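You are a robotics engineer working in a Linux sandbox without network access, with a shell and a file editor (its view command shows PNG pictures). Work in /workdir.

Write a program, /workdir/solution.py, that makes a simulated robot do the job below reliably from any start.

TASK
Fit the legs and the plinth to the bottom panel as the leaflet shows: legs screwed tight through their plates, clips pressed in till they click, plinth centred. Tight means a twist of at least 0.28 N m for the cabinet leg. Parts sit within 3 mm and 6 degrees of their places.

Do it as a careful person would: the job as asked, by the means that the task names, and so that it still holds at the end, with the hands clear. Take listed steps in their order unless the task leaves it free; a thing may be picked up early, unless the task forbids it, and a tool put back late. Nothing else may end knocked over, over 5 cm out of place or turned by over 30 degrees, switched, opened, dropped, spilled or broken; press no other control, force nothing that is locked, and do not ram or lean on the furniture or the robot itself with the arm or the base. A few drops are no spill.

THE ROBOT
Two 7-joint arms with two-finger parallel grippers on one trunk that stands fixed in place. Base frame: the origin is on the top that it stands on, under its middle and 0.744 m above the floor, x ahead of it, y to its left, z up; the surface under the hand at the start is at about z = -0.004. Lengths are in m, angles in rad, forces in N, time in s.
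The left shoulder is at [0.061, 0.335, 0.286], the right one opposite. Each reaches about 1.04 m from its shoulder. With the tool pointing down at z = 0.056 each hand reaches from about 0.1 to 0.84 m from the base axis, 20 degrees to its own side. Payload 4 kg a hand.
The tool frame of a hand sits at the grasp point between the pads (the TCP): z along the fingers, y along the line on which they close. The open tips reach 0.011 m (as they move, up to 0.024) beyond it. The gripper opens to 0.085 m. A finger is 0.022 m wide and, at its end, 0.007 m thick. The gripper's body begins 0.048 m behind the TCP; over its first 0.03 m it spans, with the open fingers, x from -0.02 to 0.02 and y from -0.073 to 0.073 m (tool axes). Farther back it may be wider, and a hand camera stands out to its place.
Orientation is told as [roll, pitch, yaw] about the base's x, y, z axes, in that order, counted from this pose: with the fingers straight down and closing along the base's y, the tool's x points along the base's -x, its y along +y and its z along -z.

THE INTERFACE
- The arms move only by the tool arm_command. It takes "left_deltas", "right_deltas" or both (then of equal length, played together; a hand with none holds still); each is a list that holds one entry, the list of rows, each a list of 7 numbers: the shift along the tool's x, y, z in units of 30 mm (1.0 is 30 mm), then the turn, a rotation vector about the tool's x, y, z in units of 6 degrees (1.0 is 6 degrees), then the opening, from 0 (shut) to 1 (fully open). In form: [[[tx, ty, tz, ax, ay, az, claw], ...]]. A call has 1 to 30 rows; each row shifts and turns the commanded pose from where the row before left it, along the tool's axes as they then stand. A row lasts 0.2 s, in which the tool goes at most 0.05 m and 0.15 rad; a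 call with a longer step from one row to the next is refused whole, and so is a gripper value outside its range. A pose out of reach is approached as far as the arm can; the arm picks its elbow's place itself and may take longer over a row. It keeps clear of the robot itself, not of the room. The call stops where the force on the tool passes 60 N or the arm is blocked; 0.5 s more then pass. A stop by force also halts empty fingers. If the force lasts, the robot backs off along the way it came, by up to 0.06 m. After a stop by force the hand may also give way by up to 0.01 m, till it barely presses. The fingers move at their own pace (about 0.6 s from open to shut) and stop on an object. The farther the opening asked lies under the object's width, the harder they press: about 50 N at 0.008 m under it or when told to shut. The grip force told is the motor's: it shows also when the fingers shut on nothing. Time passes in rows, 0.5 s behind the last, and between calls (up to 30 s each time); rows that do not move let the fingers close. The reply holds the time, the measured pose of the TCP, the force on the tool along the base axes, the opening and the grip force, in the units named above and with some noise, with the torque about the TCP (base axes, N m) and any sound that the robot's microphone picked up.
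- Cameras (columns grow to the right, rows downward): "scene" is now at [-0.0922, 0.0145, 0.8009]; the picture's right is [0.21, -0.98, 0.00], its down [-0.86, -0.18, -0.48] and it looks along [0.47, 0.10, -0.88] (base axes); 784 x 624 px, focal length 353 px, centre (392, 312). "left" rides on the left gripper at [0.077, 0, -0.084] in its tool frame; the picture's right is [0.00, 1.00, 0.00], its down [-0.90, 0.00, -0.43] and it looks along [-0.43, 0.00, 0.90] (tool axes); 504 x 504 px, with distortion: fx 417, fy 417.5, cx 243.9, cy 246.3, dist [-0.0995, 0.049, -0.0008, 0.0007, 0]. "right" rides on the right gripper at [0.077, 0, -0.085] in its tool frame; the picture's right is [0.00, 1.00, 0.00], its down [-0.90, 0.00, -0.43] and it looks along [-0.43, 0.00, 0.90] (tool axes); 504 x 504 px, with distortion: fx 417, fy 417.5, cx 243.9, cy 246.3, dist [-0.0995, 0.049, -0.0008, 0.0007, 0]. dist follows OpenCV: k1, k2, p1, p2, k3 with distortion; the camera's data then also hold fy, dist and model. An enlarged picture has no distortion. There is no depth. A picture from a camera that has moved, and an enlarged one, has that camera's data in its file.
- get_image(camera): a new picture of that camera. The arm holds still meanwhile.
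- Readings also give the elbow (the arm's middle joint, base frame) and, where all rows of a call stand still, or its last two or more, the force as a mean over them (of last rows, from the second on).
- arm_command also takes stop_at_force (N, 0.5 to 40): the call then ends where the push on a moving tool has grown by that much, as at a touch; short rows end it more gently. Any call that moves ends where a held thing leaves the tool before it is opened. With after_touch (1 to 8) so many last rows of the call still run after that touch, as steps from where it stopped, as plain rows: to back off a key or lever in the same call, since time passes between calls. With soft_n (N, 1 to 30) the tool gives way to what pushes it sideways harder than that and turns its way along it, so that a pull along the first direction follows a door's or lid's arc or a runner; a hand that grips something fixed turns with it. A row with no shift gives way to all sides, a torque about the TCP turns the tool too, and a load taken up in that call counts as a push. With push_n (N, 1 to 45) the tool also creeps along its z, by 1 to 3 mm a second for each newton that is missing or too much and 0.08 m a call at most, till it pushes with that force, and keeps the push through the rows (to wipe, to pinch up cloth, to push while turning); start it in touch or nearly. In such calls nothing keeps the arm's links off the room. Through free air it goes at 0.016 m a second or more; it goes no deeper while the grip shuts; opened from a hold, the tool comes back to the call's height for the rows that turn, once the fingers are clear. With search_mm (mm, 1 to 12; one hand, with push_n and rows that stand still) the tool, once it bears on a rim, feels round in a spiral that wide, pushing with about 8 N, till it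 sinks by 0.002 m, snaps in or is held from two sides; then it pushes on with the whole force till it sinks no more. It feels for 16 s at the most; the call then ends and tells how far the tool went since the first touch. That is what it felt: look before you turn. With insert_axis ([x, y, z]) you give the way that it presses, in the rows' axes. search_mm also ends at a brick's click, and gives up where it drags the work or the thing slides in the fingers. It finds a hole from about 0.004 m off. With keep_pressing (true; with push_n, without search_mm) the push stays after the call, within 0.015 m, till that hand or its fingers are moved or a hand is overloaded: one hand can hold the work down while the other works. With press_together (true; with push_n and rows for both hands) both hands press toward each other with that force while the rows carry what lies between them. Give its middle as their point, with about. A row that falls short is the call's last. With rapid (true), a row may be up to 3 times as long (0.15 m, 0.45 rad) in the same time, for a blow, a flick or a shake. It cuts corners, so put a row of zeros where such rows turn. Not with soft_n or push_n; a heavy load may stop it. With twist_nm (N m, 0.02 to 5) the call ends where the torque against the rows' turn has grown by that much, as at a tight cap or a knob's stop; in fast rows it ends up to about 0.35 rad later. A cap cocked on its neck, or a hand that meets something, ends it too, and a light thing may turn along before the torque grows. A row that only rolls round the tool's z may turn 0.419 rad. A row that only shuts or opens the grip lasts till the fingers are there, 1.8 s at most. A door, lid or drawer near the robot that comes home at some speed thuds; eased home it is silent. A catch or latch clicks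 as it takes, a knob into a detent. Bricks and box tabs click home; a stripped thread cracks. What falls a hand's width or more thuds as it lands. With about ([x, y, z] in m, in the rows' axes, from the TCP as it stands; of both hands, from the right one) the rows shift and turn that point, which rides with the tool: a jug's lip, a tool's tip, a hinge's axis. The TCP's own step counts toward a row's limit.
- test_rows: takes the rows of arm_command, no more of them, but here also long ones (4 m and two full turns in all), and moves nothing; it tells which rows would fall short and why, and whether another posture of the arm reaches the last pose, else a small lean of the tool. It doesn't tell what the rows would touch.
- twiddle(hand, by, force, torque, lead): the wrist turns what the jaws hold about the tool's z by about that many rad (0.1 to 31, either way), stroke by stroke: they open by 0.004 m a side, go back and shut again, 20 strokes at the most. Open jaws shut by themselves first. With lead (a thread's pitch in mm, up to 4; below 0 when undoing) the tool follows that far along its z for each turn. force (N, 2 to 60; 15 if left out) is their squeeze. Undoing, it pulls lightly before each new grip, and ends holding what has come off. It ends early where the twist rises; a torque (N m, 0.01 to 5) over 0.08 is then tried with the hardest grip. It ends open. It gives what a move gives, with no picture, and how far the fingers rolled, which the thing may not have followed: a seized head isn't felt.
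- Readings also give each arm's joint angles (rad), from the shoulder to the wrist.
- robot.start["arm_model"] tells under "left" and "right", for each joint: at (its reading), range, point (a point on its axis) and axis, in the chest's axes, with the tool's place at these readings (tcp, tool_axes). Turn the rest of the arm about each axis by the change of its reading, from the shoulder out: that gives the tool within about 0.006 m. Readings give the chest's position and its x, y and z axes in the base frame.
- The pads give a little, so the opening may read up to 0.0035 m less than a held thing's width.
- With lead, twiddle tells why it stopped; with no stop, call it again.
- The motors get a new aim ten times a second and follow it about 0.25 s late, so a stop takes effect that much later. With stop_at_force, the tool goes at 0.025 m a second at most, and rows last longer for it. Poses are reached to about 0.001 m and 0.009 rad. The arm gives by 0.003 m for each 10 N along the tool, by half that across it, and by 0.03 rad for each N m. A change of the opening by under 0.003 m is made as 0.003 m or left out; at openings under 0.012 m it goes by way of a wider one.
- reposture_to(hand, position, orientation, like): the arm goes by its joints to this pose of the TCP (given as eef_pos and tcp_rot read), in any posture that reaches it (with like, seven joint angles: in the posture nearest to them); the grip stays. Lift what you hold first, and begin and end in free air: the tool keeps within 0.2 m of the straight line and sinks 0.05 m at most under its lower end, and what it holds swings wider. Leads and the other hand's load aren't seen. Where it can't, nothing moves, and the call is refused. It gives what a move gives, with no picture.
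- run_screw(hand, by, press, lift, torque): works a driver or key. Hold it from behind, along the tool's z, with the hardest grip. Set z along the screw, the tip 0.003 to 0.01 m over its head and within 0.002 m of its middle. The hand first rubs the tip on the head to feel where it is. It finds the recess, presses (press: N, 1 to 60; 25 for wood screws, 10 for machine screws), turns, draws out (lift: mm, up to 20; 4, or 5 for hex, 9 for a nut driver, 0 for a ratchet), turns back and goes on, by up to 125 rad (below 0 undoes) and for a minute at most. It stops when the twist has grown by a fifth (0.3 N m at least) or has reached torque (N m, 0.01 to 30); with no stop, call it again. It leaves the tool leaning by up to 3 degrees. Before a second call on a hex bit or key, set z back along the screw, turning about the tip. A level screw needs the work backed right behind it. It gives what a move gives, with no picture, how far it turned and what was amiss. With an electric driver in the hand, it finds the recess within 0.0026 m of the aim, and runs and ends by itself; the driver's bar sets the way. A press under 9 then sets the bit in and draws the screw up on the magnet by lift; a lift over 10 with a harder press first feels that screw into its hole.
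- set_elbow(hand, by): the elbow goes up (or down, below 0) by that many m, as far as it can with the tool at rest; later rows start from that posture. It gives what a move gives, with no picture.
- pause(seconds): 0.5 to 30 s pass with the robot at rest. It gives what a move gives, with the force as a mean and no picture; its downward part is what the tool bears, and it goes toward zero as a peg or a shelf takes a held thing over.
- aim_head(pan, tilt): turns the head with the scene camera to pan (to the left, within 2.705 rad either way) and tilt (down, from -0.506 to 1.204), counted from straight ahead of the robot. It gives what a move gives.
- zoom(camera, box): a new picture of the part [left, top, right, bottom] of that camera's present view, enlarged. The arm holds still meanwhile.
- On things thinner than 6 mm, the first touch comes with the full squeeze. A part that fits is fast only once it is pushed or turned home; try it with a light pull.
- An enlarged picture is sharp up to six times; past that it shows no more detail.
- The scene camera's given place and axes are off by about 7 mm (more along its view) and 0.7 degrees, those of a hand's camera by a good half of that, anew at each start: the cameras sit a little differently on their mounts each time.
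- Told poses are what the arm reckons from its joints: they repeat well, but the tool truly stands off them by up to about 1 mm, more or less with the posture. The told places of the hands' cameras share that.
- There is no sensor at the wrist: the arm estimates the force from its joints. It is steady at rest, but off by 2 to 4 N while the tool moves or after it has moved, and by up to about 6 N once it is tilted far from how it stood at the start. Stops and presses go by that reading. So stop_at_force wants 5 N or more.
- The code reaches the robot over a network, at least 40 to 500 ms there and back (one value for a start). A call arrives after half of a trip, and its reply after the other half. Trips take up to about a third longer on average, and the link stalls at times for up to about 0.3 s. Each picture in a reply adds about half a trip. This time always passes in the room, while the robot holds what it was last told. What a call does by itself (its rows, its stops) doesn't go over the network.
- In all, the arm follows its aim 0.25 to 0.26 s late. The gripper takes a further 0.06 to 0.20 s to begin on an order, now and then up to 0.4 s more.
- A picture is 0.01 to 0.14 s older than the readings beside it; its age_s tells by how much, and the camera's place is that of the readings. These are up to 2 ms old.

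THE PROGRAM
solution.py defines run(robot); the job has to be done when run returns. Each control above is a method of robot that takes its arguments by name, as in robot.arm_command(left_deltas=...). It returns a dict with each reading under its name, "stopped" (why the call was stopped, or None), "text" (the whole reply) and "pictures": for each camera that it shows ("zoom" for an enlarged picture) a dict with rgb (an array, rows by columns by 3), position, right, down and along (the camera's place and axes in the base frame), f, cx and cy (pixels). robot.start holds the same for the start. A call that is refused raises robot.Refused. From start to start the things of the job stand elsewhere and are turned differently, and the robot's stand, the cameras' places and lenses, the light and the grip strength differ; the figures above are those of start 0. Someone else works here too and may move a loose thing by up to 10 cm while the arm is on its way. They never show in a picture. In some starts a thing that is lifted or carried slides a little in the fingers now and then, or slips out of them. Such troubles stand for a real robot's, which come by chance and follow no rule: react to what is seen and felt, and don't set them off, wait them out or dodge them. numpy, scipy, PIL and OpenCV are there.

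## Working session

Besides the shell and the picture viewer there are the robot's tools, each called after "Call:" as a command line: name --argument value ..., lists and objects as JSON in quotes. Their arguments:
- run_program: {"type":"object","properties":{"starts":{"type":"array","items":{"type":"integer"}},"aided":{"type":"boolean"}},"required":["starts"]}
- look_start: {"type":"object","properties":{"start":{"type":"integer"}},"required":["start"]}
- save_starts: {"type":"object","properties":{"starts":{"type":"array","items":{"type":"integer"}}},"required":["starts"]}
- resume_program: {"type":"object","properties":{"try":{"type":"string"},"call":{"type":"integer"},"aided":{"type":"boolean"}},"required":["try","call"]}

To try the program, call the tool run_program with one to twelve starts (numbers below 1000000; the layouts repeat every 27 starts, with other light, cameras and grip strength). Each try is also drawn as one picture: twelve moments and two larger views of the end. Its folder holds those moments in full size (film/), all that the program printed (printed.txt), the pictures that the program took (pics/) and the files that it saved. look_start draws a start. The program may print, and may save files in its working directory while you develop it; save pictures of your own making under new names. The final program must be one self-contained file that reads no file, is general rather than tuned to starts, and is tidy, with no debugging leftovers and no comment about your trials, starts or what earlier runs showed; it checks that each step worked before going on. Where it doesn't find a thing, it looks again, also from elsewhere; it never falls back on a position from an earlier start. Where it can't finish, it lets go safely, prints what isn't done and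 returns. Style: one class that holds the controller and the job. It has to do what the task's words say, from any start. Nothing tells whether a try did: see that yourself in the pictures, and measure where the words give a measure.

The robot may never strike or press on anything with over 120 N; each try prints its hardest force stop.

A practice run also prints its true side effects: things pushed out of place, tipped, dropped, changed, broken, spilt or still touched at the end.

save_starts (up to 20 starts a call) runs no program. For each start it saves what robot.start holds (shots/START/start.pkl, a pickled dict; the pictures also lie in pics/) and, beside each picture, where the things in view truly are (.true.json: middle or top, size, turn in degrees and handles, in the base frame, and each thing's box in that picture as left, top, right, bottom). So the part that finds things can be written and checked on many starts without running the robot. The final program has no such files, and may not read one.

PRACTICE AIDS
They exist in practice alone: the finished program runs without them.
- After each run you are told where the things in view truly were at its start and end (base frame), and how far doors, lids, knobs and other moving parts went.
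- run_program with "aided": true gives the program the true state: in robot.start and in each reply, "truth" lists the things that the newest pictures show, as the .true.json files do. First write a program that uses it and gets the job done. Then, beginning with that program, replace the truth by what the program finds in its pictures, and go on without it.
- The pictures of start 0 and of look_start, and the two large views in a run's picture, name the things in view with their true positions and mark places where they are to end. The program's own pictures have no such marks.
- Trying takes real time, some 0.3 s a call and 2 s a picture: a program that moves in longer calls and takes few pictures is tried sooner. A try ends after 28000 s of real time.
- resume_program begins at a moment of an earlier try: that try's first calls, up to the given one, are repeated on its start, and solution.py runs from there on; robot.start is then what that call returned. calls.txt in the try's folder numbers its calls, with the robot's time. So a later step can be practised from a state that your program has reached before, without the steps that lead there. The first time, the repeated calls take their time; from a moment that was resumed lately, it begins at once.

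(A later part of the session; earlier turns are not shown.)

```bash
cd /workdir && sed -n 1,430p src/n_job.py
```

```text
    # ------------------------------------------------------------ what lies where

    def loose(self, kind):
        return [thing for thing in self.things if thing.kind == kind and thing.seat is None]

    def seated(self, kind):
        return [thing for thing in self.things if thing.kind == kind and thing.seat is not None]

    def free_seats(self, kind):
        taken = [place_of(thing.seat) for thing in self.seated(kind)]
        return np.array([seat for seat in SEATS[kind] if all(length(place_of(seat) - at) > 0.04 for at in taken)])

    def in_the_way(self):
        """The small parts that lie loose on the panel."""
        return [part for kind in RESTING for part in self.loose(kind) if part.tries < 4
                and (np.abs(apply(inverse(self.panel.pose) @ part.pose, SHAPES[kind].skin)) < (0.155, 0.095, 1)).all(1).any()]

    def forget(self, thing):
        self.things = [other for other in self.things if other is not thing]

    def nearest_seat(self, kind, pose):
        """Where a part in that pose would stand in the nearest free seat, in the panel's frame."""
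        seats = np.vstack(shift(PROUD[kind] * Z) @ self.free_seats(kind)[:, None] @ SAME_WAYS[kind])
        return min(seats, key=lambda seat: np.linalg.norm((self.panel.pose @ seat - pose) * [1, 1, 1, 100]))

    def move_panel(self, pose):
        self.panel.pose = pose
        for thing in self.things:
            if thing.seat is not None:
                thing.pose = pose @ thing.seat

    def take_stock(self):
        """Survey the bench: the big things, the height of everything else, and the small parts."""
        start = self.first["scene"]
        scans = list(self.survey(back_project(start, start.centre, 0), 0.62, 0.52))
        views = [view for scan in scans for view in scan]
        points = np.vstack([scan_points(scan, self.bench) for scan in scans])
        self.panel = find_board("panel", np.eye(4), views, points, self.bench, np.median(points[:, 2]) - 0.003, [])
        self.things = [self.panel]
        self.panel.pose, self.top = face_panel(self.panel.pose, views), self.panel.pose[2, 3] - PANEL_THICKNESS
        plinth = find_plinth([prepared(view, self.bench, self.things) for view in views], points, self.bench, self.top)
        if plinth.merit > 0.6:
            self.things += [plinth, make_thing("rest", plinth.pose)]
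        for kind, tilts in (("plate holder", [0]), ("leg holder", [0, np.pi / 2])):
            thing = max((find_board(kind, lying, views, points, self.bench, self.top, self.things)
                         for lying in turn(X, tilts)), key=lambda thing: thing.merit)
            if thing.merit > 0.55:
                self.things.append(thing)
        self.heights = height_map(points - self.top * Z, self.bench, self.things)
        for scan in scans:
            self.note_parts(scan)
        self.heights = height_map(points - self.top * Z, self.bench, self.things)

    def credible(self, part):
        """Whether a fit is good enough to act on; much on the bench has straight edges like the plinth's."""
        return part.share > 0.35 and part.merit > (max(0.85 - 0.04 * self.mishaps, 0.6) if part.kind == "plinth" else 0.5)

    def note_parts(self, views):
        """Add the small parts that a scan shows; of two in one place the better fit stays."""
        middles = cells_round(-9 * (X + Y), 9 * (X + Y))[1]
        depth, along = middles @ self.bench.way[:2], (middles - self.panel.pose[:2, 3]) @ self.bench.along[:2]
        outside = (depth < self.bench.front + 0.01) | (depth > self.bench.back - 0.02) | (np.abs(along) > 0.7)
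        known = [thing for thing in self.things if thing.kind not in RESTING or thing.merit > 0.75]
        maps = [prepared(view, self.bench, known) for view in views]
        for part in find_parts(maps, known, np.maximum(tall_only(self.heights), 0.01 * outside), self.top):
            if abs((middle(part) - middle(self.panel)) @ self.bench.along) > 0.56:
                part.merit *= 0.7
            if part.merit < 0.75 and any(length(middle(part) - spot) < 0.025 for spot in self.mirages):
                continue
            rivals = [thing for thing in self.things if thing.kind in RESTING and length(middle(thing) - middle(part)) < 0.028]
            if all(rival.merit < part.merit and rival.seat is None for rival in rivals):
                for rival in rivals:
                    self.forget(rival)
                self.things.append(part)
        if not any(thing and thing.kind == "plinth" for thing in (*self.things, *self.held.values())):
            plinth = find_plinth(maps, scan_points(views, self.bench), self.bench, self.top)
            self.things += [plinth] if self.credible(plinth) else []
        for kind in RESTING:
            for spare in sorted(self.loose(kind), key=lambda part: -part.merit)[len(self.free_seats(kind)):]:
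                if spare.merit < 0.7:
                    self.forget(spare)

    def without_others(self, views, thing):
        """The views, blind where the other parts hide the thing."""
        others = [other for other in self.things if other.kind in SEATS and other.merit > 0.75]
        others += [make_thing(held.kind, self.tool(hand) @ held.pose) for hand, held in self.held.items() if held]
        views = [SimpleNamespace(**{**vars(view), "blind": view.blind.copy()}) for view in views]
        edge = apply(thing.pose, SHAPES[thing.kind].edge[::3])
        for view, other in itertools.product(views, others):
            to_other, shape = inverse(other.pose), SHAPES[other.kind]
            if (length(middle(other) - middle(thing)) > 0.012
                    and crossed(shape.solids, apply(to_other, edge), place_of(to_other @ view.pose)).any()
                    and (thing.kind not in ("leg", "plinth") or middle(other)[2] > middle(thing)[2] - 0.015)):
                view.blind |= silhouette(view, shape, other.pose, 0.002)
        return views

    def inspect(self, part):
        """Look at a loose part from close by. If it is no longer there, look round and raise."""
        self.map_obstacles()
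        views = self.scan(middle(part), 0.38 if part.kind == "plinth" else 0.25)
        maps = [prepared(view, self.bench, self.things) for view in views]
        if part.kind == "plinth":
            seen = find_plinth(maps, scan_points(views, self.bench), self.bench, self.top)
        else:
            seen = polish(max(part_near((part.kind,), middle(part), maps, self.top, 6), fit_part(part.kind, part.pose, maps),
                              key=lambda thing: thing.merit), maps)
        log('seen', seen.kind, show(seen.pose), '%.2f %.2f' % (seen.share, seen.merit), 'moved', (middle(seen) - middle(part)) * 1e3)
        if not self.credible(seen):
            self.forget(part)
            self.mirages.append(middle(part))
            self.note_parts(self.scan(middle(part), 0.42))
            raise RuntimeError(f"the {part.kind} is not where it was")
        pose = rolled_level(seen.pose) if part.kind == "leg" else seen.pose
        sunk = self.top - 0.002 - apply(pose, SHAPES[part.kind].corners)[:, 2].min()
        part.pose, part.merit = shift(max(sunk, 0) * Z) @ pose, max(seen.merit, 0.8)
        around = cells_round(middle(part) - 0.1, middle(part) + 0.1)[0]
        self.heights[around] = tall_only(self.heights)[around]
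        seat = self.nearest_seat(part.kind, pose)
        off = inverse(self.panel.pose @ seat) @ pose
        if length(place_of(off)) < 0.004 and length(turn_of(off)) < 0.15:
            part.seat, part.pose = seat, self.panel.pose @ seat
        for other in self.loose(part.kind):
            if other is not part and length(middle(other) - middle(part)) < 0.018:
                self.forget(other)
        self.note_parts(views)

    def search(self, kind):
        """Go over the bench again, from lower down, till a part of that kind turns up."""
        self.map_obstacles()
        self.mirages = []
        for views in self.survey(middle(self.panel), 0.66, 0.42):
            self.note_parts(views)
            if any(part.merit > 0.7 for part in self.loose(kind)):
                return
        if not self.loose(kind):
            raise RuntimeError(f"no further {kind} is to be seen")

    def locate_panel(self, views, slack):
        """Measure anew where the panel lies; returns whether it was found near its last place."""
        guess = self.panel.pose
        pose, self.panel.share = fit_pose(SHAPES["panel"], guess, self.without_others(views, self.panel),
                                          (6, 5, 4, 3, 2, 1.2, 0.8, 0.8), slack_in(guess, *slack))
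        log('panel', show(inverse(guess) @ pose), '%.2f' % self.panel.share)
        if self.panel.share > PANEL_SHARE:
            self.move_panel(pose)
        return self.panel.share > PANEL_SHARE

    def view_panel(self):
        """Scan the panel and measure where it lies, seeking it from higher up if it has been moved."""
        for _ in range(2):
            self.map_obstacles()
            views = self.scan(middle(self.panel) + 0.03 * Z, 0.36)
            if self.locate_panel(views, LEVEL):
                self.top = self.panel.pose[2, 3] - PANEL_THICKNESS
                return views
            views = self.scan(middle(self.panel), 0.55)
            found = find_board("panel", np.eye(4), views, scan_points(views, self.bench), self.bench, self.top, [])
            self.move_panel(max(found.pose @ turn(Z, [0, np.pi]), key=lambda pose: pose[:3, 0] @ self.panel.pose[:3, 0]))
        raise RuntimeError("the panel is not to be seen")

    def review(self, kind):
        """See that the parts of a kind stand in their seats; any that does not counts as loose again."""
        views = self.view_panel()
        for part in self.seated(kind):
            seen = refit(kind, part.pose, SHOVES, self.without_others(views, part), SLIDING)
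            off = inverse(part.pose) @ seen.pose
            log('review', kind, show(off), '%.2f' % seen.share)
            if not part.fast and (seen.share < 0.25 or length(place_of(off)[int(kind == "plinth"):]) > 0.005):
                part.seat = None
            elif kind == "plinth":
                pose, share = fit_ends(seen.pose, self.without_others(views, part))
                log('ends', show(inverse(part.pose) @ pose), '%.2f' % share)
                if share < 0.4:
                    raise RuntimeError("the ends of the plinth are not to be seen")
                part.pose, part.seat = pose, inverse(self.panel.pose) @ pose
        if len(self.free_seats(kind)):
            raise RuntimeError(f"a {kind} is not in its seat")
        self.reviewed.add(kind)

    # ------------------------------------------------------------ planning grasps

    def grasp_costs(self, hand, poses, grasps, allowed=True, play=0.007, margin=0.004):
        """For each part pose (..., 4, 4) and each grasp: its cost, and the posture that hovers over it."""
        tools = poses[..., None, :, :] @ grasps.pose
        costs, postures = np.full(tools.shape[:-2], np.inf), np.zeros(tools.shape[:-2] + (7,))
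        gap = np.full(costs.shape, -1.0)
        near = length(place_of(tools, -0.31 * Z) - self.arm[hand].points[1])
        fine = allowed & (tools[..., 2, 2] < -0.3) & (np.abs(tools[..., 2, 1]) < 0.53) & (near < 0.74) & (near > 0.23)
        for width in np.unique(grasps.width):
            some, balls = fine & (grasps.width == width), gripping_balls(width, play)
            balls[:, 3] += margin * (balls[:, 3] > 0.01)
            if some.any():
                gap[some] = self.hand_gap(balls, tools[some])
            some &= gap > 0
            if some.any():
                gap[some] = np.minimum(gap[some], self.hand_gap(balls[balls[:, 3] > 0.015], lifted(tools[some], HOVER)))
        fine = gap > 0
        if fine.any():
            postures[fine], costs[fine] = self.best_posture(hand, np.stack([lifted(tools[fine], HOVER), tools[fine]], 1))
        return costs + 250 * (0.005 - gap).clip(0) + 2 * np.abs(tools[..., 2, 1]), postures

    def grasp_table(self, kind, poses, allowed, play):
        """The least cost, over the part's ways round, by pose, hand and grasp."""
        poses = poses[:, None] @ SAME_WAYS[kind]
        return np.stack([self.grasp_costs(hand, poses, GRASPS[kind], allowed, play)[0].min(1) for hand in HANDS], 1)

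    def bench_spots(self, step):
        """Places on the bench before the robot, well inside its edges."""
        spots = grid(0.7, 1.0, 0, step=step) + 0.4 * X
        depth = spots @ self.bench.way
        return spots[(depth > self.bench.front + 0.14) & (depth < self.bench.back - 0.12) & (length(spots) > 0.17)]

    def staging_poses(self, part, lying):
        """Poses in which the part, lying that way up, could be laid down on free places of the bench."""
        spots = self.bench_spots(0.02)
        spots = spots[(np.abs((spots - middle(self.panel)) @ self.bench.along) < 0.47) & (spots[:, 0] > 0.08)]
        room = np.minimum(self.field[cell_of(spots)][:, 0] * 1e-3, self.field[cell_of(spots)][:, 12] * 6e-4)
        reach = np.array([(np.abs(length(spots - arm.points[0] * [1, 1, 0]) - 0.48) - 0.1).clip(0) for arm in self.arm.values()])
        chosen = []
        for strain in (reach.max(0), reach.max(0), reach[0], reach[1]):
            score = room.clip(0, 0.1) - 0.3 * strain - 0.02 * length(spots - place_of(self.panel.pose)) - (room < 0.055)
            for spot in chosen:
                score -= length(spots - spot) < 0.12
            chosen.append(spots[score.argmax()])
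        shape = SHAPES[part.kind]
        lying = shift(-place_of(lying, middle_of(shape))) @ lying
        lying = shift((self.top - apply(lying, shape.corners)[:, 2].min()) * Z) @ lying
        return np.array([shift(spot) @ turn(Z, yaw) @ lying for spot in chosen for yaw in np.arange(12) * np.pi / 6])

    def entries(self, kind):
        """The poses in which a part can be put in, and their added costs: a clip also goes in when it leans a little."""
        leans = np.array([0, 0.055, -0.055] if kind == "clip" else [0])
        seats = self.panel.pose @ self.free_seats(kind)
        return np.vstack(seats[:, None] @ turn(X, leans)), np.tile(40 * np.abs(leans), len(seats))

    def seating_costs(self, kind):
        """By hand and grasp, the cost of putting a part straight into a free seat."""
        poses, extra = self.entries(kind)
        return (self.grasp_table(kind, poses, GRASPS[kind].final, 0.003) + extra[:, None, None]).min(0)

    def look_ahead(self, part):
        """What it costs to seat the part, with new grips on the way: from each hand's grasps, and from where it may be laid."""
        stages = part.home[None] if part.kind == "plinth" else self.staging_poses(part, RESTING[part.kind][0])
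        grasps, held = GRASPS[part.kind], self.seating_costs(part.kind)
        handling = self.grasp_table(part.kind, stages, True, 0.007)
        for _ in range(3):
            laid = (handling + held + grasps.cost).min((1, 2)) + 4
            passed = (passing_table(part.kind) + (held + grasps.cost)[::-1, None]).min(2)
            held = np.minimum(np.minimum(held, passed), (handling + laid[:, None, None]).min(0))
        return SimpleNamespace(held=held, stages=stages, laid=laid)

    def plan_pick(self, part):
        """The way to take the part that costs least, with all that follows till it is seated."""
        self.map_obstacles(part)
        grasps, ways, part.home, part.ahead = GRASPS[part.kind], SAME_WAYS[part.kind], part.pose, None

        def cheapest(onward, limit):
            best = None
            for (play, vector, extra), (h, hand) in itertools.product(APPROACHES, enumerate(HANDS)):
                if extra + (onward[h] + grasps.cost).min() >= limit:
                    continue
                turned = askew(grasps, vector)
                costs, over = self.grasp_costs(hand, part.pose @ ways, turned, onward[h] < limit, play)
                costs += grasps.cost + self.effort(hand, over) + extra + onward[h]
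                i, g = np.unravel_index(costs.argmin(), costs.shape)
                if costs[i, g] < limit:
                    limit = costs[i, g]
                    best = SimpleNamespace(hand=hand, grasp=turned.pose[g], settled=grasps.pose[g], width=grasps.width[g],
                                           final=grasps.final[g], same=ways[i], play=play, over=over[i, g])
                    best.note = (hand, '%.1f of %.1f' % (limit - onward[h, g], limit), 'w%.0f' % (grasps.width[g] * 1e3), vector, show(grasps.pose[g] @ FINGERS_DOWN))  # DEV
            return best

        plan = cheapest(self.seating_costs(part.kind), 5)
        if plan is None:
            part.ahead = self.look_ahead(part)
            plan = cheapest(part.ahead.held, np.inf)
        if plan is None:
            raise RuntimeError(f"no way to take the {part.kind} to a seat")
        log('pick plan', *plan.note)
        return plan

    def plan_placing(self, hand, poses, extra):
        """Of the poses, each with its extra cost, the one that the held part is best brought to."""
        held, ways = self.held[hand], SAME_WAYS[self.held[hand].kind]
        grasp = SimpleNamespace(pose=inverse(held.pose)[None], width=np.array([self.gap(hand)]))
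        costs, over = self.grasp_costs(hand, poses[:, None] @ ways, grasp, True, 0.003, 0.001)
        costs = (costs + self.effort(hand, over))[..., 0] + np.reshape(extra, (-1, 1))
        k, i = np.unravel_index(costs.argmin(), costs.shape)
        return SimpleNamespace(cost=costs[k, i], hand=hand, goal=poses[k] @ ways[i], over=over[k, i, 0], grasp=grasp.pose[0])

    def plan_unloading(self, hand, extra=0):
        """A way to put the held part on the bench just as it lies in the fingers."""
        held = self.held[hand]
        return self.plan_placing(hand, shift(0.008 * Z) @ self.staging_poses(held, FINGERS_DOWN @ held.pose), extra)

    def plan_meeting(self, giver, grasp, width):
        """The postures in which the hands best meet in the air, for the other to take the held part by that grasp."""
        held, taker = self.held[giver], other_hand(giver)
        given, shoulders = inverse(held.pose), [self.arm[hand].points[0] * [1, 1, 0] for hand in (giver, taker)]
        across = unit(given[:3, 2] - grasp[:3, 2])
        aside = unit(np.cross(across, given[:3, 2] + 0.01 * given[:3, 0]))
        level = np.eye(4)
        level[:3, :3] = across, aside, np.cross(across, aside)
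        spots = self.bench_spots(0.08)
        spots = spots[np.argsort(length(spots - 0.38 * X))[:20]]
        spots = np.vstack([spots + (self.top + height) * Z for height in (0.14, 0.22, 0.32)])
        yaw, pitch, roll = block((0, 0.6, -0.6), (0, 0.5, -0.5), (0, 0.6, -0.6, 1.2, -1.2)).T
        turns = turn(Z, heading(shoulders[1] - shoulders[0]) + yaw) @ turn(Y, pitch) @ turn(X, roll) @ level
        poses = (shift(spots)[:, None] @ turns @ shift(-place_of(grasp))).reshape(-1, 4, 4)
        costs, postures = 3 * poses[:, 2, 3], []
        stops = shift(np.outer([0, HOVER], -Z))
        for hand, path, balls in ((giver, given @ stops, self.load_balls(giver)), (taker, grasp @ stops[::-1], hand_balls(0.085))):
            over, cost = self.best_posture(hand, poses[:, None] @ path)
            costs += cost + self.effort(hand, over) + np.where(self.hand_gap(balls, poses @ path[0]) > 0.035, 0, np.inf)
            postures.append(over)
        for k in np.argsort(costs)[:min(np.isfinite(costs).sum(), 30)]:
            ours = self.moving_balls(giver, postures[0][k][None], self.load_balls(giver))
            theirs = self.moving_balls(taker, postures[1][k][None], gripping_balls(width, 0.007))
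            if ball_gap(ours, theirs[0])[0] > 0.024:
                return SimpleNamespace(cost=costs[k], hand=taker, settled=grasp, width=width, play=0.007,
                                       offer=postures[0][k], over=postures[1][k])
        return None

    def plan_passing(self, giver, limit):
        """The best hand-over of the held part, if there is one that costs less than the limit."""
        held, grasps = self.held[giver], GRASPS[self.held[giver].kind]
        costs = (passing_costs(held.kind, inverse(held.pose), self.gap(giver)) + grasps.cost + self.doubt()
                 + held.ahead.held[HANDS.index(other_hand(giver))])
        takers, options = SAME_WAYS[held.kind][:, None] @ grasps.pose, []
        while costs.min() < limit and len(options) < 2:
            i, g = np.unravel_index(costs.argmin(), costs.shape)
            plan = self.plan_meeting(giver, takers[i, g], grasps.width[g])
            if plan:
                plan.cost, plan.final = plan.cost + costs[i, g], grasps.final[g]
                options.append(plan)
            costs[(takers[..., :3, :3] * takers[i, g, :3, :3]).sum((2, 3)) > 2.6] = np.inf
        return min(options, key=lambda option: option.cost, default=None)

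    def find_holds(self, part, grasps, play, move=np.eye(4)):
        """The ways, easiest first, to put a hand to a seated part, which is then to stay or be pushed by that move."""
        self.map_obstacles(part)
        ways, holds = SAME_WAYS[part.kind], []
        jaws = (part.pose @ ways[:, None] @ grasps.pose)[..., :3, 1]
        aslant = length(np.cross(jaws, unit(place_of(move @ part.pose - part.pose))))
        for hand in HANDS:
            costs, over = self.grasp_costs(hand, np.array([part.pose, move @ part.pose])[:, None] @ ways, grasps, True, play)
            costs = costs.mean(0) + grasps.cost + self.effort(hand, over[0]) + 12 * aslant
            holds += [SimpleNamespace(cost=costs[i, g], hand=hand, part=part, grasp=grasps.pose[g], width=grasps.width[g],
                                      same=ways[i], play=play, over=over[0, i, g]) for i, g in np.argwhere(costs < np.inf)]
        self.map_obstacles()
        return sorted(holds, key=lambda hold: hold.cost)

    def plan_touch(self, part, grasps, play):
        holds = self.find_holds(part, grasps, play)
        if not holds:
            raise RuntimeError(f"the {part.kind} is out of reach")
        return holds[0]

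    def holding_balls(self, holds):
        """For each of one hand's holds, the balls that the arm fills while it hovers and while it holds."""
        balls = hand_balls(holds[0].width + 2 * holds[0].play)
        balls = self.moving_balls(holds[0].hand, np.array([hold.over for hold in holds]), balls[balls[:, 3] > 0.01])
        return np.concatenate([balls, balls - [0, 0, HOVER, 0]], 1)

    def clip_strain(self, panel):
        """With the panel in that pose, what it costs to reach the worst of the clips' free seats."""
        now, count = self.panel.pose, len(self.free_seats("clip"))
        if not count:
            return 0
        self.move_panel(panel)
        self.map_obstacles()
        poses, extra = self.entries("clip")
        costs = self.grasp_table("clip", poses, GRASPS["clip"].final, 0.003).min((1, 2)) + extra
        self.move_panel(now)
        return costs.reshape(count, -1).min(1).max()

    def plan_panel_shift(self):
        """A short slide of the panel over free bench that gives more room at the clips' seats, if there is one."""
        now, shape = self.panel.pose, SHAPES["panel"]
        least, best = self.clip_strain(now) - 0.5, None
        steps = grid(0.0451, 0.0451, 0.0451, step=0.005)
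        ways = np.array([now @ shift(share * steps * [1, 1, 0]) @ turn(Z, 5 * share * steps[:, 2]) for share in (0, 0.5, 1)])
        self.map_obstacles(self.panel, *(thing for thing in self.things if thing.seat is not None))
        gaps = self.field[..., 0][cell_of(apply(ways, shape.edge[shape.edge[:, 2] < -0.015][::2]))]
        strayed = inverse(self.panel.home) @ ways[2]
        free = (gaps >= gaps[0].clip(0, 12)).all((0, 2)) & (length(place_of(strayed)) < 0.0451) & (strayed[:, 0, 0] > 0.95)
        columns = np.array([arm.points[0, :2] for arm in self.arm.values()] + [MAST_BALLS[0, :2]])
        room = length(apply(ways[2], place_of(self.free_seats("clip")))[..., None, :2] - columns).min((1, 2))
        for k in np.flatnonzero(free)[np.argsort((0.2 * length(steps) - room.clip(0, 0.17))[free])[:40]]:
            strain = self.clip_strain(ways[2, k]) + 20 * length(steps[k])
            if strain < least:
                least, best = strain, ways[2, k] @ inverse(now)
        log('shift', least, best is not None and show(inverse(now) @ best @ now))
        return best

    def plan_sliding(self, move):
        """Both hands' holds on two of the legs, clear of each other, for sliding the panel by that move."""
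        holds = [hold for leg in self.seated("leg") for hold in self.find_holds(leg, LEG_HOLDS, 0.007, move)]
        lefts, rights = ([hold for hold in holds if hold.hand == hand] for hand in HANDS)
        options = []
        if lefts and rights:
            balls, costs = self.holding_balls(rights), np.array([hold.cost for hold in rights])
            for left in sorted(lefts, key=lambda hold: hold.cost)[::len(lefts) // 60 + 1]:
                total = left.cost + costs + crowding(ball_gap(balls, self.holding_balls([left])[0]))
                options.append((total.min(), left, rights[total.argmin()]))
        cost, *pair = min(options, key=lambda option: option[0], default=(np.inf,))
        if cost == np.inf:
            raise RuntimeError("no way to slide the panel with both hands")
        log('slide %.1f' % cost, length(middle(pair[0].part) - middle(pair[1].part)))
        return pair

    def plan_tightening(self, leg):
        """One hand's strokes about the leg, and the other's hold on another leg, clear of each other."""
        holds = [hold for other in self.seated("leg") if other is not leg for hold in self.find_holds(other, LEG_HOLDS, 0.007)]
        ways, balls, options = SAME_WAYS["leg"], hand_balls(TWISTS.width[0] + 0.014), []
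        self.map_obstacles(leg)
        for hand, arc in itertools.product(HANDS, (1.2, 0.8, 0.45)):
            helps = [hold for hold in holds if hold.hand != hand]
            if not helps:
                continue
            helper = self.holding_balls(helps)
            middles = (leg.pose @ ways[:, None] @ TWISTS.pose).reshape(-1, 4, 4)
            swings = leg.pose @ turn(Z, arc * np.array([0, 0.5, 1, 0.5, 0, -0.5, -1])) @ inverse(leg.pose)
            paths = np.concatenate([lifted(middles, HOVER)[:, None], swings @ middles[:, None]], 1)
            over, costs = self.best_posture(hand, paths)
            gaps = self.hand_gap(balls, paths.reshape(-1, 4, 4)).reshape(len(paths), -1).min(1)
            costs += np.where(gaps > 0.008, 0, np.inf) + np.tile(TWISTS.cost, len(ways)) + 1.5 / arc + self.effort(hand, over)
            for k in np.argsort(costs)[:min(np.isfinite(costs).sum(), 40)]:
                if options and costs[k] > min(option[0] for option in options):
```

```bash
cd /workdir && sed -n 431,860p src/n_job.py
```

```text
                    break
                postures = solve_posture(self.arm[hand], np.repeat(paths[k], 3, 0), np.tile([-0.3, 0, 0.3], len(paths[k])))[0]
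                swept = np.vstack([*link_balls(forward(self.arm[hand], np.vstack([postures, over[k]]))[0]),
                                   *carried_balls(balls[balls[:, 3] > 0.01], paths[k])])
                total = np.array([hold.cost for hold in helps]) + crowding(ball_gap(helper, swept))
                i, g = divmod(k, len(TWISTS.cost))
                stroke = SimpleNamespace(hand=hand, part=leg, grasp=TWISTS.pose[g], width=TWISTS.width[g], same=ways[i],
                                         play=0.007, over=over[k], arc=arc)
                options.append((costs[k] + total.min(), stroke, helps[total.argmin()]))
        self.map_obstacles()
        cost, stroke, hold = min(options, key=lambda option: option[0], default=(np.inf, None, None))
        if cost == np.inf:
            raise RuntimeError("no way to hold the panel and turn the leg")
        log('twist %.1f' % cost, stroke.hand, stroke.arc, show(stroke.grasp @ FINGERS_DOWN), 'hold', show(hold.grasp @ FINGERS_DOWN), length(middle(hold.part) - middle(leg)))
        return stroke, hold

    # ------------------------------------------------------------ picking and placing

    def look_at(self, hand, kind, pose):
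        """A close view of a part from a hand's camera."""
        corners = apply(pose, SHAPES[kind].corners)
        return self.look(hand, np.vstack(corners + 0.006 * np.vstack([np.eye(3), -np.eye(3)])[:, None]))

    def hover(self, plan, alone=True):
        """Open the fingers as far as the plan says and bring them over their goal."""
        self.grip(plan.hand, plan.width + 2 * plan.play)
        self.go(plan.hand, plan.over, alone)

    def reach_for(self, part, plan):
        """From the hover, see that the part is still there and lower the open fingers round it."""
        hand, seen, views = plan.hand, make_thing(part.kind, part.pose @ plan.same, share=0), []
        for height in (0.035, 0):
            least = max(0.3 - 0.03 * min(self.mishaps, 4), 0.62 * seen.share)
            views += self.without_others([self.look_at(hand, part.kind, seen.pose)], part)
            seen = refit(part.kind, seen.pose, SHOVES, views, SLIDING)
            log('before grasp', show(inverse(part.pose @ plan.same) @ seen.pose), '%.2f' % seen.share)
            if seen.share < least:
                self.panel.share *= part.seat is None
                raise RuntimeError(f"the {part.kind} has been moved")
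            if height:
                self.glide(hand, lifted(seen.pose @ plan.grasp, height))
        goal = seen.pose @ plan.grasp
        if self.line(hand, goal, 0.004, stop_at_force=9) and length(place_of(goal) - place_of(self.tool(hand))) > 0.004:
            raise RuntimeError(f"the fingers met something beside the {part.kind}")

    def take_hold(self, plan):
        self.grip(plan.hand, 0)
        if abs(self.gap(plan.hand) - plan.width) > 0.005:
            raise RuntimeError("the fingers did not close on the part")

    def note_held(self, part, plan):
        part.pose, part.grasp, part.final = inverse(plan.settled), plan.settled, plan.final
        part.share, part.waited = 1.0, False
        self.held = {plan.hand: part, other_hand(plan.hand): None}

    def pick(self, kind):
        """Pick up a loose part of the kind, or one that is in the way, by a grasp from which it can reach a seat."""
        if not self.loose(kind):
            self.search(kind)
        part = max(self.in_the_way() or self.loose(kind), key=lambda part: min(part.merit, 0.8) - 0.1 * part.tries
                   - 0.05 * length(middle(part) - middle(self.panel)))
        part.tries = max(part.tries, 0) + 1
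        self.inspect(part)
        if part.seat is not None:
            return
        plan = self.plan_pick(part)
        self.map_obstacles()
        self.hover(plan)
        self.reach_for(part, plan)
        self.take_hold(plan)
        self.forget(part)
        skin, up = apply(part.pose, SHAPES[kind].skin), 0.08 * Z
        self.note_held(part, plan)
        for leg in self.seated("leg"):
            away = min((skin - middle(leg)) * [1, 1, 0], key=length)
            if length(away) < 0.024:
                self.glide(plan.hand, shift(0.01 * unit(away) + 0.012 * Z) @ self.tool(plan.hand), 0.005)
        self.glide(plan.hand, shift(up) @ self.tool(plan.hand), 0.02)

    def see_held(self, hand):
        """Measure how the part lies in the fingers; it may have slid, swivelled or rolled between the pads."""
        held, tool = self.held[hand], self.tool(hand)
        if self.gap(hand) < 0.004:
            raise RuntimeError(f"the {held.kind} has slipped out")
        part = make_thing(held.kind, tool @ shift(-place_of(held.pose @ held.grasp) * Y) @ held.pose)
        views = self.without_others([self.look_at(hand, held.kind, part.pose)], part)
        nudges = tool @ SLIPS @ inverse(tool)
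        if held.kind == "plate":
            nudges = np.vstack([nudges, part.pose @ SPINS @ inverse(part.pose)])
        maps = [prepared(view, self.bench, [*self.things, part]) for view in views if held.kind != "plinth"]
        seen = refit(held.kind, part.pose, nudges, views, NEARLY, maps)
        if seen.share < min(0.7, held.share - 0.04):
            wide = refit(held.kind, part.pose, tool @ SLIDES @ inverse(tool), views, NEARLY, maps)
            seen = wide if wide.merit > seen.merit + 0.03 and wide.share > 0.45 else seen
        log('in hand', show(inverse(part.pose) @ seen.pose), '%.2f' % seen.share)
        held.pose, held.share = inverse(tool) @ seen.pose if seen.share > HELD_SHARE else held.pose, seen.share

    def arrive(self, hand, posture):
        """Carry the held part to a posture and see that it still lies in the fingers as it did."""
        before = self.held[hand].pose
        self.go(hand, posture)
        self.see_held(hand)
        slide = self.held[hand].pose @ inverse(before)
        if length(place_of(slide)) > 0.003 or length(turn_of(slide)) > 0.07:
            raise RuntimeError(f"the {self.held[hand].kind} has slid in the fingers")

    def insert(self, plan):
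        """Lower the held part into its seat. Where it meets the rim, lift it and try a little aside."""
        hand, held, seat = plan.hand, self.held[plan.hand], inverse(self.panel.pose) @ plan.goal
        self.arrive(hand, plan.over)
        views = [self.look(hand)]
        if held.kind == "plinth":
            self.glide(hand, shift(0.03 * self.panel.pose[:3, 1] + 0.03 * Z) @ self.tool(hand))
        else:
            self.line(hand, shift((DEPTH[held.kind] + 0.022) * Z) @ plan.goal @ plan.grasp, 0.005, stop_at_force=8)
        if not self.locate_panel([*views, self.look(hand)], FLOATING) and not held.waited:
            held.waited = True
            raise RuntimeError("the panel is not where it was")
        clicks, over = self.clicks, shift((DEPTH[held.kind] + 0.005) * Z)
        for miss in MISSES[held.kind]:
            goal = self.panel.pose @ seat @ miss @ inverse(held.pose)
            if held.kind == "plinth":
                self.glide(hand, shift((self.tool(hand) - goal)[2, 3] * Z) @ goal)
            self.glide(hand, over @ goal, 0.015)
            self.glide(hand, over @ goal)
            bias = self.force(hand)
            self.line(hand, shift((PROUD[held.kind] - 0.006) * Z) @ goal, 0.0015, stop_at_force=7)
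            if held.kind == "plinth":
                self.bed_down(hand, bias)
            log('SHORT', (place_of(self.tool(hand)) - place_of(goal)) * 1e3)
            self.see_held(hand)
            off = inverse(self.panel.pose @ seat) @ self.tool(hand) @ held.pose
            log('off', show(off))
            if -0.007 < off[2, 3] < PROUD[held.kind] + 0.4 * DEPTH[held.kind] and off[2, 2] > np.cos(0.08):
                if held.kind == "clip":
                    self.push_home(hand, bias, clicks)
                self.release(hand)
                held.seat, held.tries = self.nearest_seat(held.kind, self.panel.pose @ seat), 0
                held.fast = held.kind == "clip" and self.clicks > clicks
                self.move_panel(self.panel.pose)
                return
            self.glide(hand, shift((over[2, 3] - off[2, 3]) * Z) @ self.tool(hand), 0.01)
            self.see_held(hand)
        held.final, self.panel.share = held.kind == "plinth", 0
        raise RuntimeError(f"the {held.kind} does not go in")

    def set_down(self, plan):
        self.arrive(plan.hand, plan.over)
        goal = plan.goal @ inverse(self.held[plan.hand].pose)
        if not self.line(plan.hand, shift(0.03 * Z) @ goal, 0.005, stop_at_force=8):
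            self.line(plan.hand, shift(-0.002 * Z) @ goal, 0.003, stop_at_force=6)
        self.release(plan.hand)

    def hand_over(self, plan):
        """Pass the held part, in the air, to the other hand."""
        taker, giver = plan.hand, other_hand(plan.hand)
        self.arrive(giver, plan.offer)
        self.hover(plan, alone=False)
        self.see_held(giver)
        held, back = self.held[giver], shift(-HOVER * Z)
        goal = self.tool(giver) @ held.pose @ plan.settled
        self.glide(taker, goal @ shift(-0.035 * Z))
        try:
            self.line(taker, goal, 0.004, stop_at_force=7)
            log('short of the part', show(inverse(goal) @ self.tool(taker)))
            if length(place_of(goal) - place_of(self.tool(taker))) > 0.004:
                raise RuntimeError("the hands did not meet")
            self.take_hold(plan)
        except RuntimeError:
            self.grip(taker, plan.width + 2 * plan.play)
            self.glide(taker, self.tool(taker) @ back, 0.02)
            raise
        self.grip(giver, self.gap(giver) + 0.012)
        self.note_held(held, plan)
        self.glide(giver, self.tool(giver) @ back, 0.02)

    def release(self, hand):
        self.grip(hand, self.gap(hand) + 0.007)
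        held, self.held[hand] = self.held[hand], None
        if held:
            held.pose = self.tool(hand) @ held.pose
            self.things.append(held)
        self.glide(hand, lifted(self.tool(hand), HOVER), 0.02)

    def deliver(self, hand):
        """Take the held part one move nearer to a seat: into it, on to the bench or into the other hand."""
        held = self.held[hand]
        self.see_held(hand)
        self.map_obstacles()
        unseen, due = 20 * (held.share < HELD_SHARE), held.kind == self.undone()[0]
        poses, extra = self.entries(held.kind)
        seating = self.plan_placing(hand, poses, extra + (unseen if held.final and due else np.inf))
        if seating.cost < 5:
            return self.insert(seating)
        held.ahead = held.ahead or self.look_ahead(held)
        laying = self.plan_placing(hand, held.ahead.stages, held.ahead.laid.clip(0, 50) + 50 * (held.kind == "plinth"))
        if laying.cost == np.inf:
            laying = self.plan_unloading(hand, 30 - 3 * min(self.mishaps, 7))
        passing = due and self.plan_passing(hand, min(seating.cost, laying.cost) - unseen)
        log('deliver', seating.cost, laying.cost, passing and passing.cost)
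        if passing and passing.cost < min(seating.cost, laying.cost) + 1.5:
            return self.hand_over(passing)
        if min(seating.cost, laying.cost) == np.inf:
            raise RuntimeError(f"no way on with the {held.kind}")
        return self.insert(seating) if seating.cost < laying.cost else self.set_down(laying)

    def reach_with_both(self, *plans):
        """Lower each hand's open fingers round a seated part."""
        first, second = plans
        self.make_room(second.hand, self.moving_balls(first.hand, first.over[None], self.load_balls(first.hand)))
        self.hover(first)
        self.hover(second, alone=False)
        for plan in reversed(plans):
            self.reach_for(plan.part, plan)

    def shift_panel(self):
        """Push the panel a little away from the robot by two legs, with slack fingers that cannot undo them."""
        self.panel.tries += 1
        move = self.plan_panel_shift()
        if move is None:
            return
        holds = self.plan_sliding(move)
        self.reach_with_both(*holds)
        ways = {}
        for hold in holds:
            self.grip(hold.hand, hold.width + 0.003)
            start = self.tool(hold.hand)
            ways[hold.hand] = partway(start, shift(0.002 * unit(place_of(move @ start - start))) @ move @ start, 14)
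        if not self.follow(ways, stop_at_force=20):
            self.move_panel(move @ self.panel.pose)
        self.panel.share = 0
        for hand in HANDS:
            self.release(hand)
        self.view_panel()

    # ------------------------------------------------------------ making fast

    def tighten(self, leg):
        """Screw the leg in, stroke by stroke, while the other hand keeps the panel from turning."""
        stroke, hold = self.plan_tightening(leg)
        hand = stroke.hand
        self.reach_with_both(stroke, hold)
        self.take_hold(hold)
        start, stops = self.tool(hand), 0

        def rolled():
            return -turn_of(self.tool(hand) @ inverse(start))[2]

        def about_leg(tool, angle, lead=0.0):
            return tool @ inverse(stroke.grasp) @ shift(-lead * angle * Z) @ turn(Z, -angle) @ stroke.grasp

        def roll_to(angle, pace, lead, **options):
            steps = np.linspace(0, angle - rolled(), int(abs(angle - rolled()) / pace) + 2)[1:]
            return self.follow({hand: [about_leg(self.tool(hand), step, lead) for step in steps]}, **options)

        while stops < (2 if leg.turned > THREAD_TURN - 1.5 else 4):
            if leg.turned > THREAD_TURN + 12:
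                leg.turned = THREAD_TURN
                raise RuntimeError("the leg does not get tight")
            roll_to(-stroke.arc, 0.14, 0)
            if length(place_of(about_leg(start, -stroke.arc) - self.tool(hand))) > 0.0015:
                self.glide(hand, about_leg(start, -stroke.arc))
            self.take_hold(stroke)
            pace = 0.025 if stops else 0.05 if leg.turned + 2 * stroke.arc > THREAD_TURN - 1.5 else 0.14
            before = rolled()
            stopped = roll_to(stroke.arc, pace, 0.0006, twist_nm=TIGHT)
            leg.turned += rolled() - before
            stops = (stops + 1 if rolled() - before < 0.5 else 1) if stopped else 0
            log('stroke', leg.turned, stops, (place_of(self.tool(hand)) - place_of(start)) * 1e3, self.force(hand), self.force(hold.hand))
            if stopped and "torque" not in stopped:
                raise RuntimeError(stopped)
            self.grip(hand, stroke.width + 2 * stroke.play)
        leg.seat, leg.fast = shift((SEATS["leg"][0] - leg.seat)[2, 3] * Z) @ leg.seat, True
        roll_to(0, 0.14, 0)
        self.glide(hand, lifted(self.tool(hand), HOVER))
        self.release(hold.hand)
        self.view_panel()

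    def push_home(self, hand, bias, clicks, full=FULL_PUSH):
        """Press straight down, harder and harder, till there is a further click or the full force is reached."""
        for _ in range(14):
            force = self.force(hand) - bias
            if self.clicks > clicks or force[2] > full:
                return
            step = 0.0003 * force * [1, 1, 0] - min(0.0035, 0.0004 * (full + 3 - force[2])) * Z
            if self.follow({hand: shift([step / 2, step]) @ self.tool(hand)}):
                return

    def press(self, clip):
        """Press the clip home, by turns in a grip that sets it square and with the tips of the shut fingers."""
        gripped = clip.tries % 2
        plan = self.plan_touch(clip, CLIP_HOLDS if gripped else PRESSES, 0.004 * gripped)
        hand, clicks, square = plan.hand, self.clicks, clip.pose @ plan.same @ plan.grasp
        self.hover(plan)
        self.reach_for(clip, plan)
        if gripped:
            self.take_hold(plan)
            self.glide(hand, shift(place_of(self.tool(hand) - square)) @ square)
        bias = self.force(hand)
        self.line(hand, shift(-0.013 * Z) @ self.tool(hand), 0.0015, stop_at_force=6)
        self.push_home(hand, bias, clicks)
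        down = not gripped and (square - self.tool(hand))[2, 3] > 0.005
        # A clip that is down on the panel and yields to no push was home already.
        clip.fast = self.clicks > clicks or (down and clip.tries > 3)
        self.release(hand)
        if not clip.fast:
            clip.seat = clip.seat if gripped or down else None
            self.reviewed.discard("clip")
            raise RuntimeError("the clip did not click")

    def bed_down(self, hand, bias):
        """Press the plinth on to the floors of its clips, and harder if one of them has sprung out."""
        self.push_home(hand, bias, self.clicks, FIRM_PUSH)
        if self.sprung:
            self.push_home(hand, bias, self.clicks)

    def centre(self, plinth):
        """Slide the plinth along in its clips, unless it is centred."""
        plinth.fast = abs(plinth.seat[0, 3]) < min(0.0007 + 0.0003 * plinth.tries, 0.0025) and not self.sprung
        if plinth.fast:
            return
        plan = self.plan_touch(plinth, GRASPS["plinth"], 0.005)
        self.hover(plan)
        self.reach_for(plinth, plan)
        self.reviewed.discard("plinth")
        bias = self.force(plan.hand)
        self.take_hold(plan)
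        along = shift(-plinth.seat[0, 3] * self.panel.pose[:3, 0])
        self.glide(plan.hand, shift(0.003 * Z) @ along @ self.tool(plan.hand), 0.002)
        plinth.seat = shift(-plinth.seat[0, 3] * X) @ plinth.seat
        self.bed_down(plan.hand, bias)
        self.release(plan.hand)
        if self.sprung:
            raise RuntimeError("a clip has sprung out under the plinth")

    # ------------------------------------------------------------ the whole job

    def begin(self):
        if self.bench is None:
            for hand in HANDS:
                self.calibrate(hand)
            self.find_wall()
        for hand in HANDS:
            self.glide(hand, shift(max(0.36 - self.tool(hand)[2, 3], 0) * Z) @ self.tool(hand))
        self.take_stock()
        self.view_panel()
        self.panel.home = self.panel.pose
        self.reviewed.add("panel")

    def undone(self):
        """The kinds of parts, in the leaflet's order, that are not all fast yet."""
        return [kind for kind, seats in SEATS.items() if sum(part.fast for part in self.seated(kind)) < len(seats)]

    def advance(self, kind):
        """Do the next thing that the leaflet's step for that kind still needs."""
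        if "panel" not in self.reviewed:
            self.begin()
        elif any(self.held.values()):
            self.deliver("left" if self.held["left"] else "right")
        elif kind == "clip" and self.panel.tries < 6 and self.clip_strain(self.panel.pose) > CRAMPED + 2 * self.mishaps:
            self.shift_panel()
        elif len(self.free_seats(kind)):
            self.pick(kind)
        elif kind not in self.reviewed:
            self.review(kind)
        else:
            part = min((part for part in self.seated(kind) if not part.fast), key=lambda part: part.tries)
            part.tries += 1
            if kind == "plate":
                part.fast = True
            else:
                {"leg": self.tighten, "clip": self.press, "plinth": self.centre}[kind](part)

    def recover(self):
        """After a mishap: note what has slipped out, lift the hands, and find the panel if it is in doubt."""
        for hand, held in self.held.items():
            low = self.tool(hand)[2, 3] < self.top + 0.11
            if held:
                self.grip(hand, 0)
            if held and self.gap(hand) < 0.004:
                held.pose, held.tries, self.held[hand] = self.tool(hand) @ held.pose, -9, None
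                held.pose = shift((self.top + 0.015 - middle(held)[2]) * Z) @ held.pose
                self.things.append(held)
            if low and self.held[hand]:
                self.glide(hand, shift(0.05 * Z) @ self.tool(hand), 0.02)
            elif low:
                self.release(hand)
        if "panel" in self.reviewed and self.panel.share < PANEL_SHARE:
            self.view_panel()

    def stand_clear(self):
        """Lay down what is still held and take both hands away from the work."""
        self.map_obstacles()
        for hand in HANDS:
            if self.held[hand]:
                plan = self.plan_unloading(hand)
                if plan.cost < np.inf:
                    self.travel(hand, plan.over)
                self.line(hand, shift((self.top - self.tool(hand)[2, 3]) * Z) @ self.tool(hand), 0.004, stop_at_force=6)
                self.release(hand)
            self.make_room(hand, np.array([[[*middle(self.panel), 0.08]]]))

    def work(self):
        most, idle, troubled = 0, 0, False
        while self.undone() and idle < 30:
            try:
                if troubled:
                    self.recover()
                checkpoint(self, self.undone()[0])
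                troubled = False
                self.advance(self.undone()[0])
            except RuntimeError as error:
                print(f"Trying again: {error}")
                self.mishaps, troubled = self.mishaps + 1, True
            done = sum(1 + thing.fast for thing in self.things if thing.seat is not None)
            most, idle, self.mishaps = (done, 0, 0) if done > most else (most, idle + 1, self.mishaps)
        try:
            self.recover()
            self.stand_clear()
        except RuntimeError as error:
            print(f"The hands could not be cleared: {error}")
        print("Not done: " + ", ".join(self.undone()) if self.undone() else "All parts are fitted.")
```

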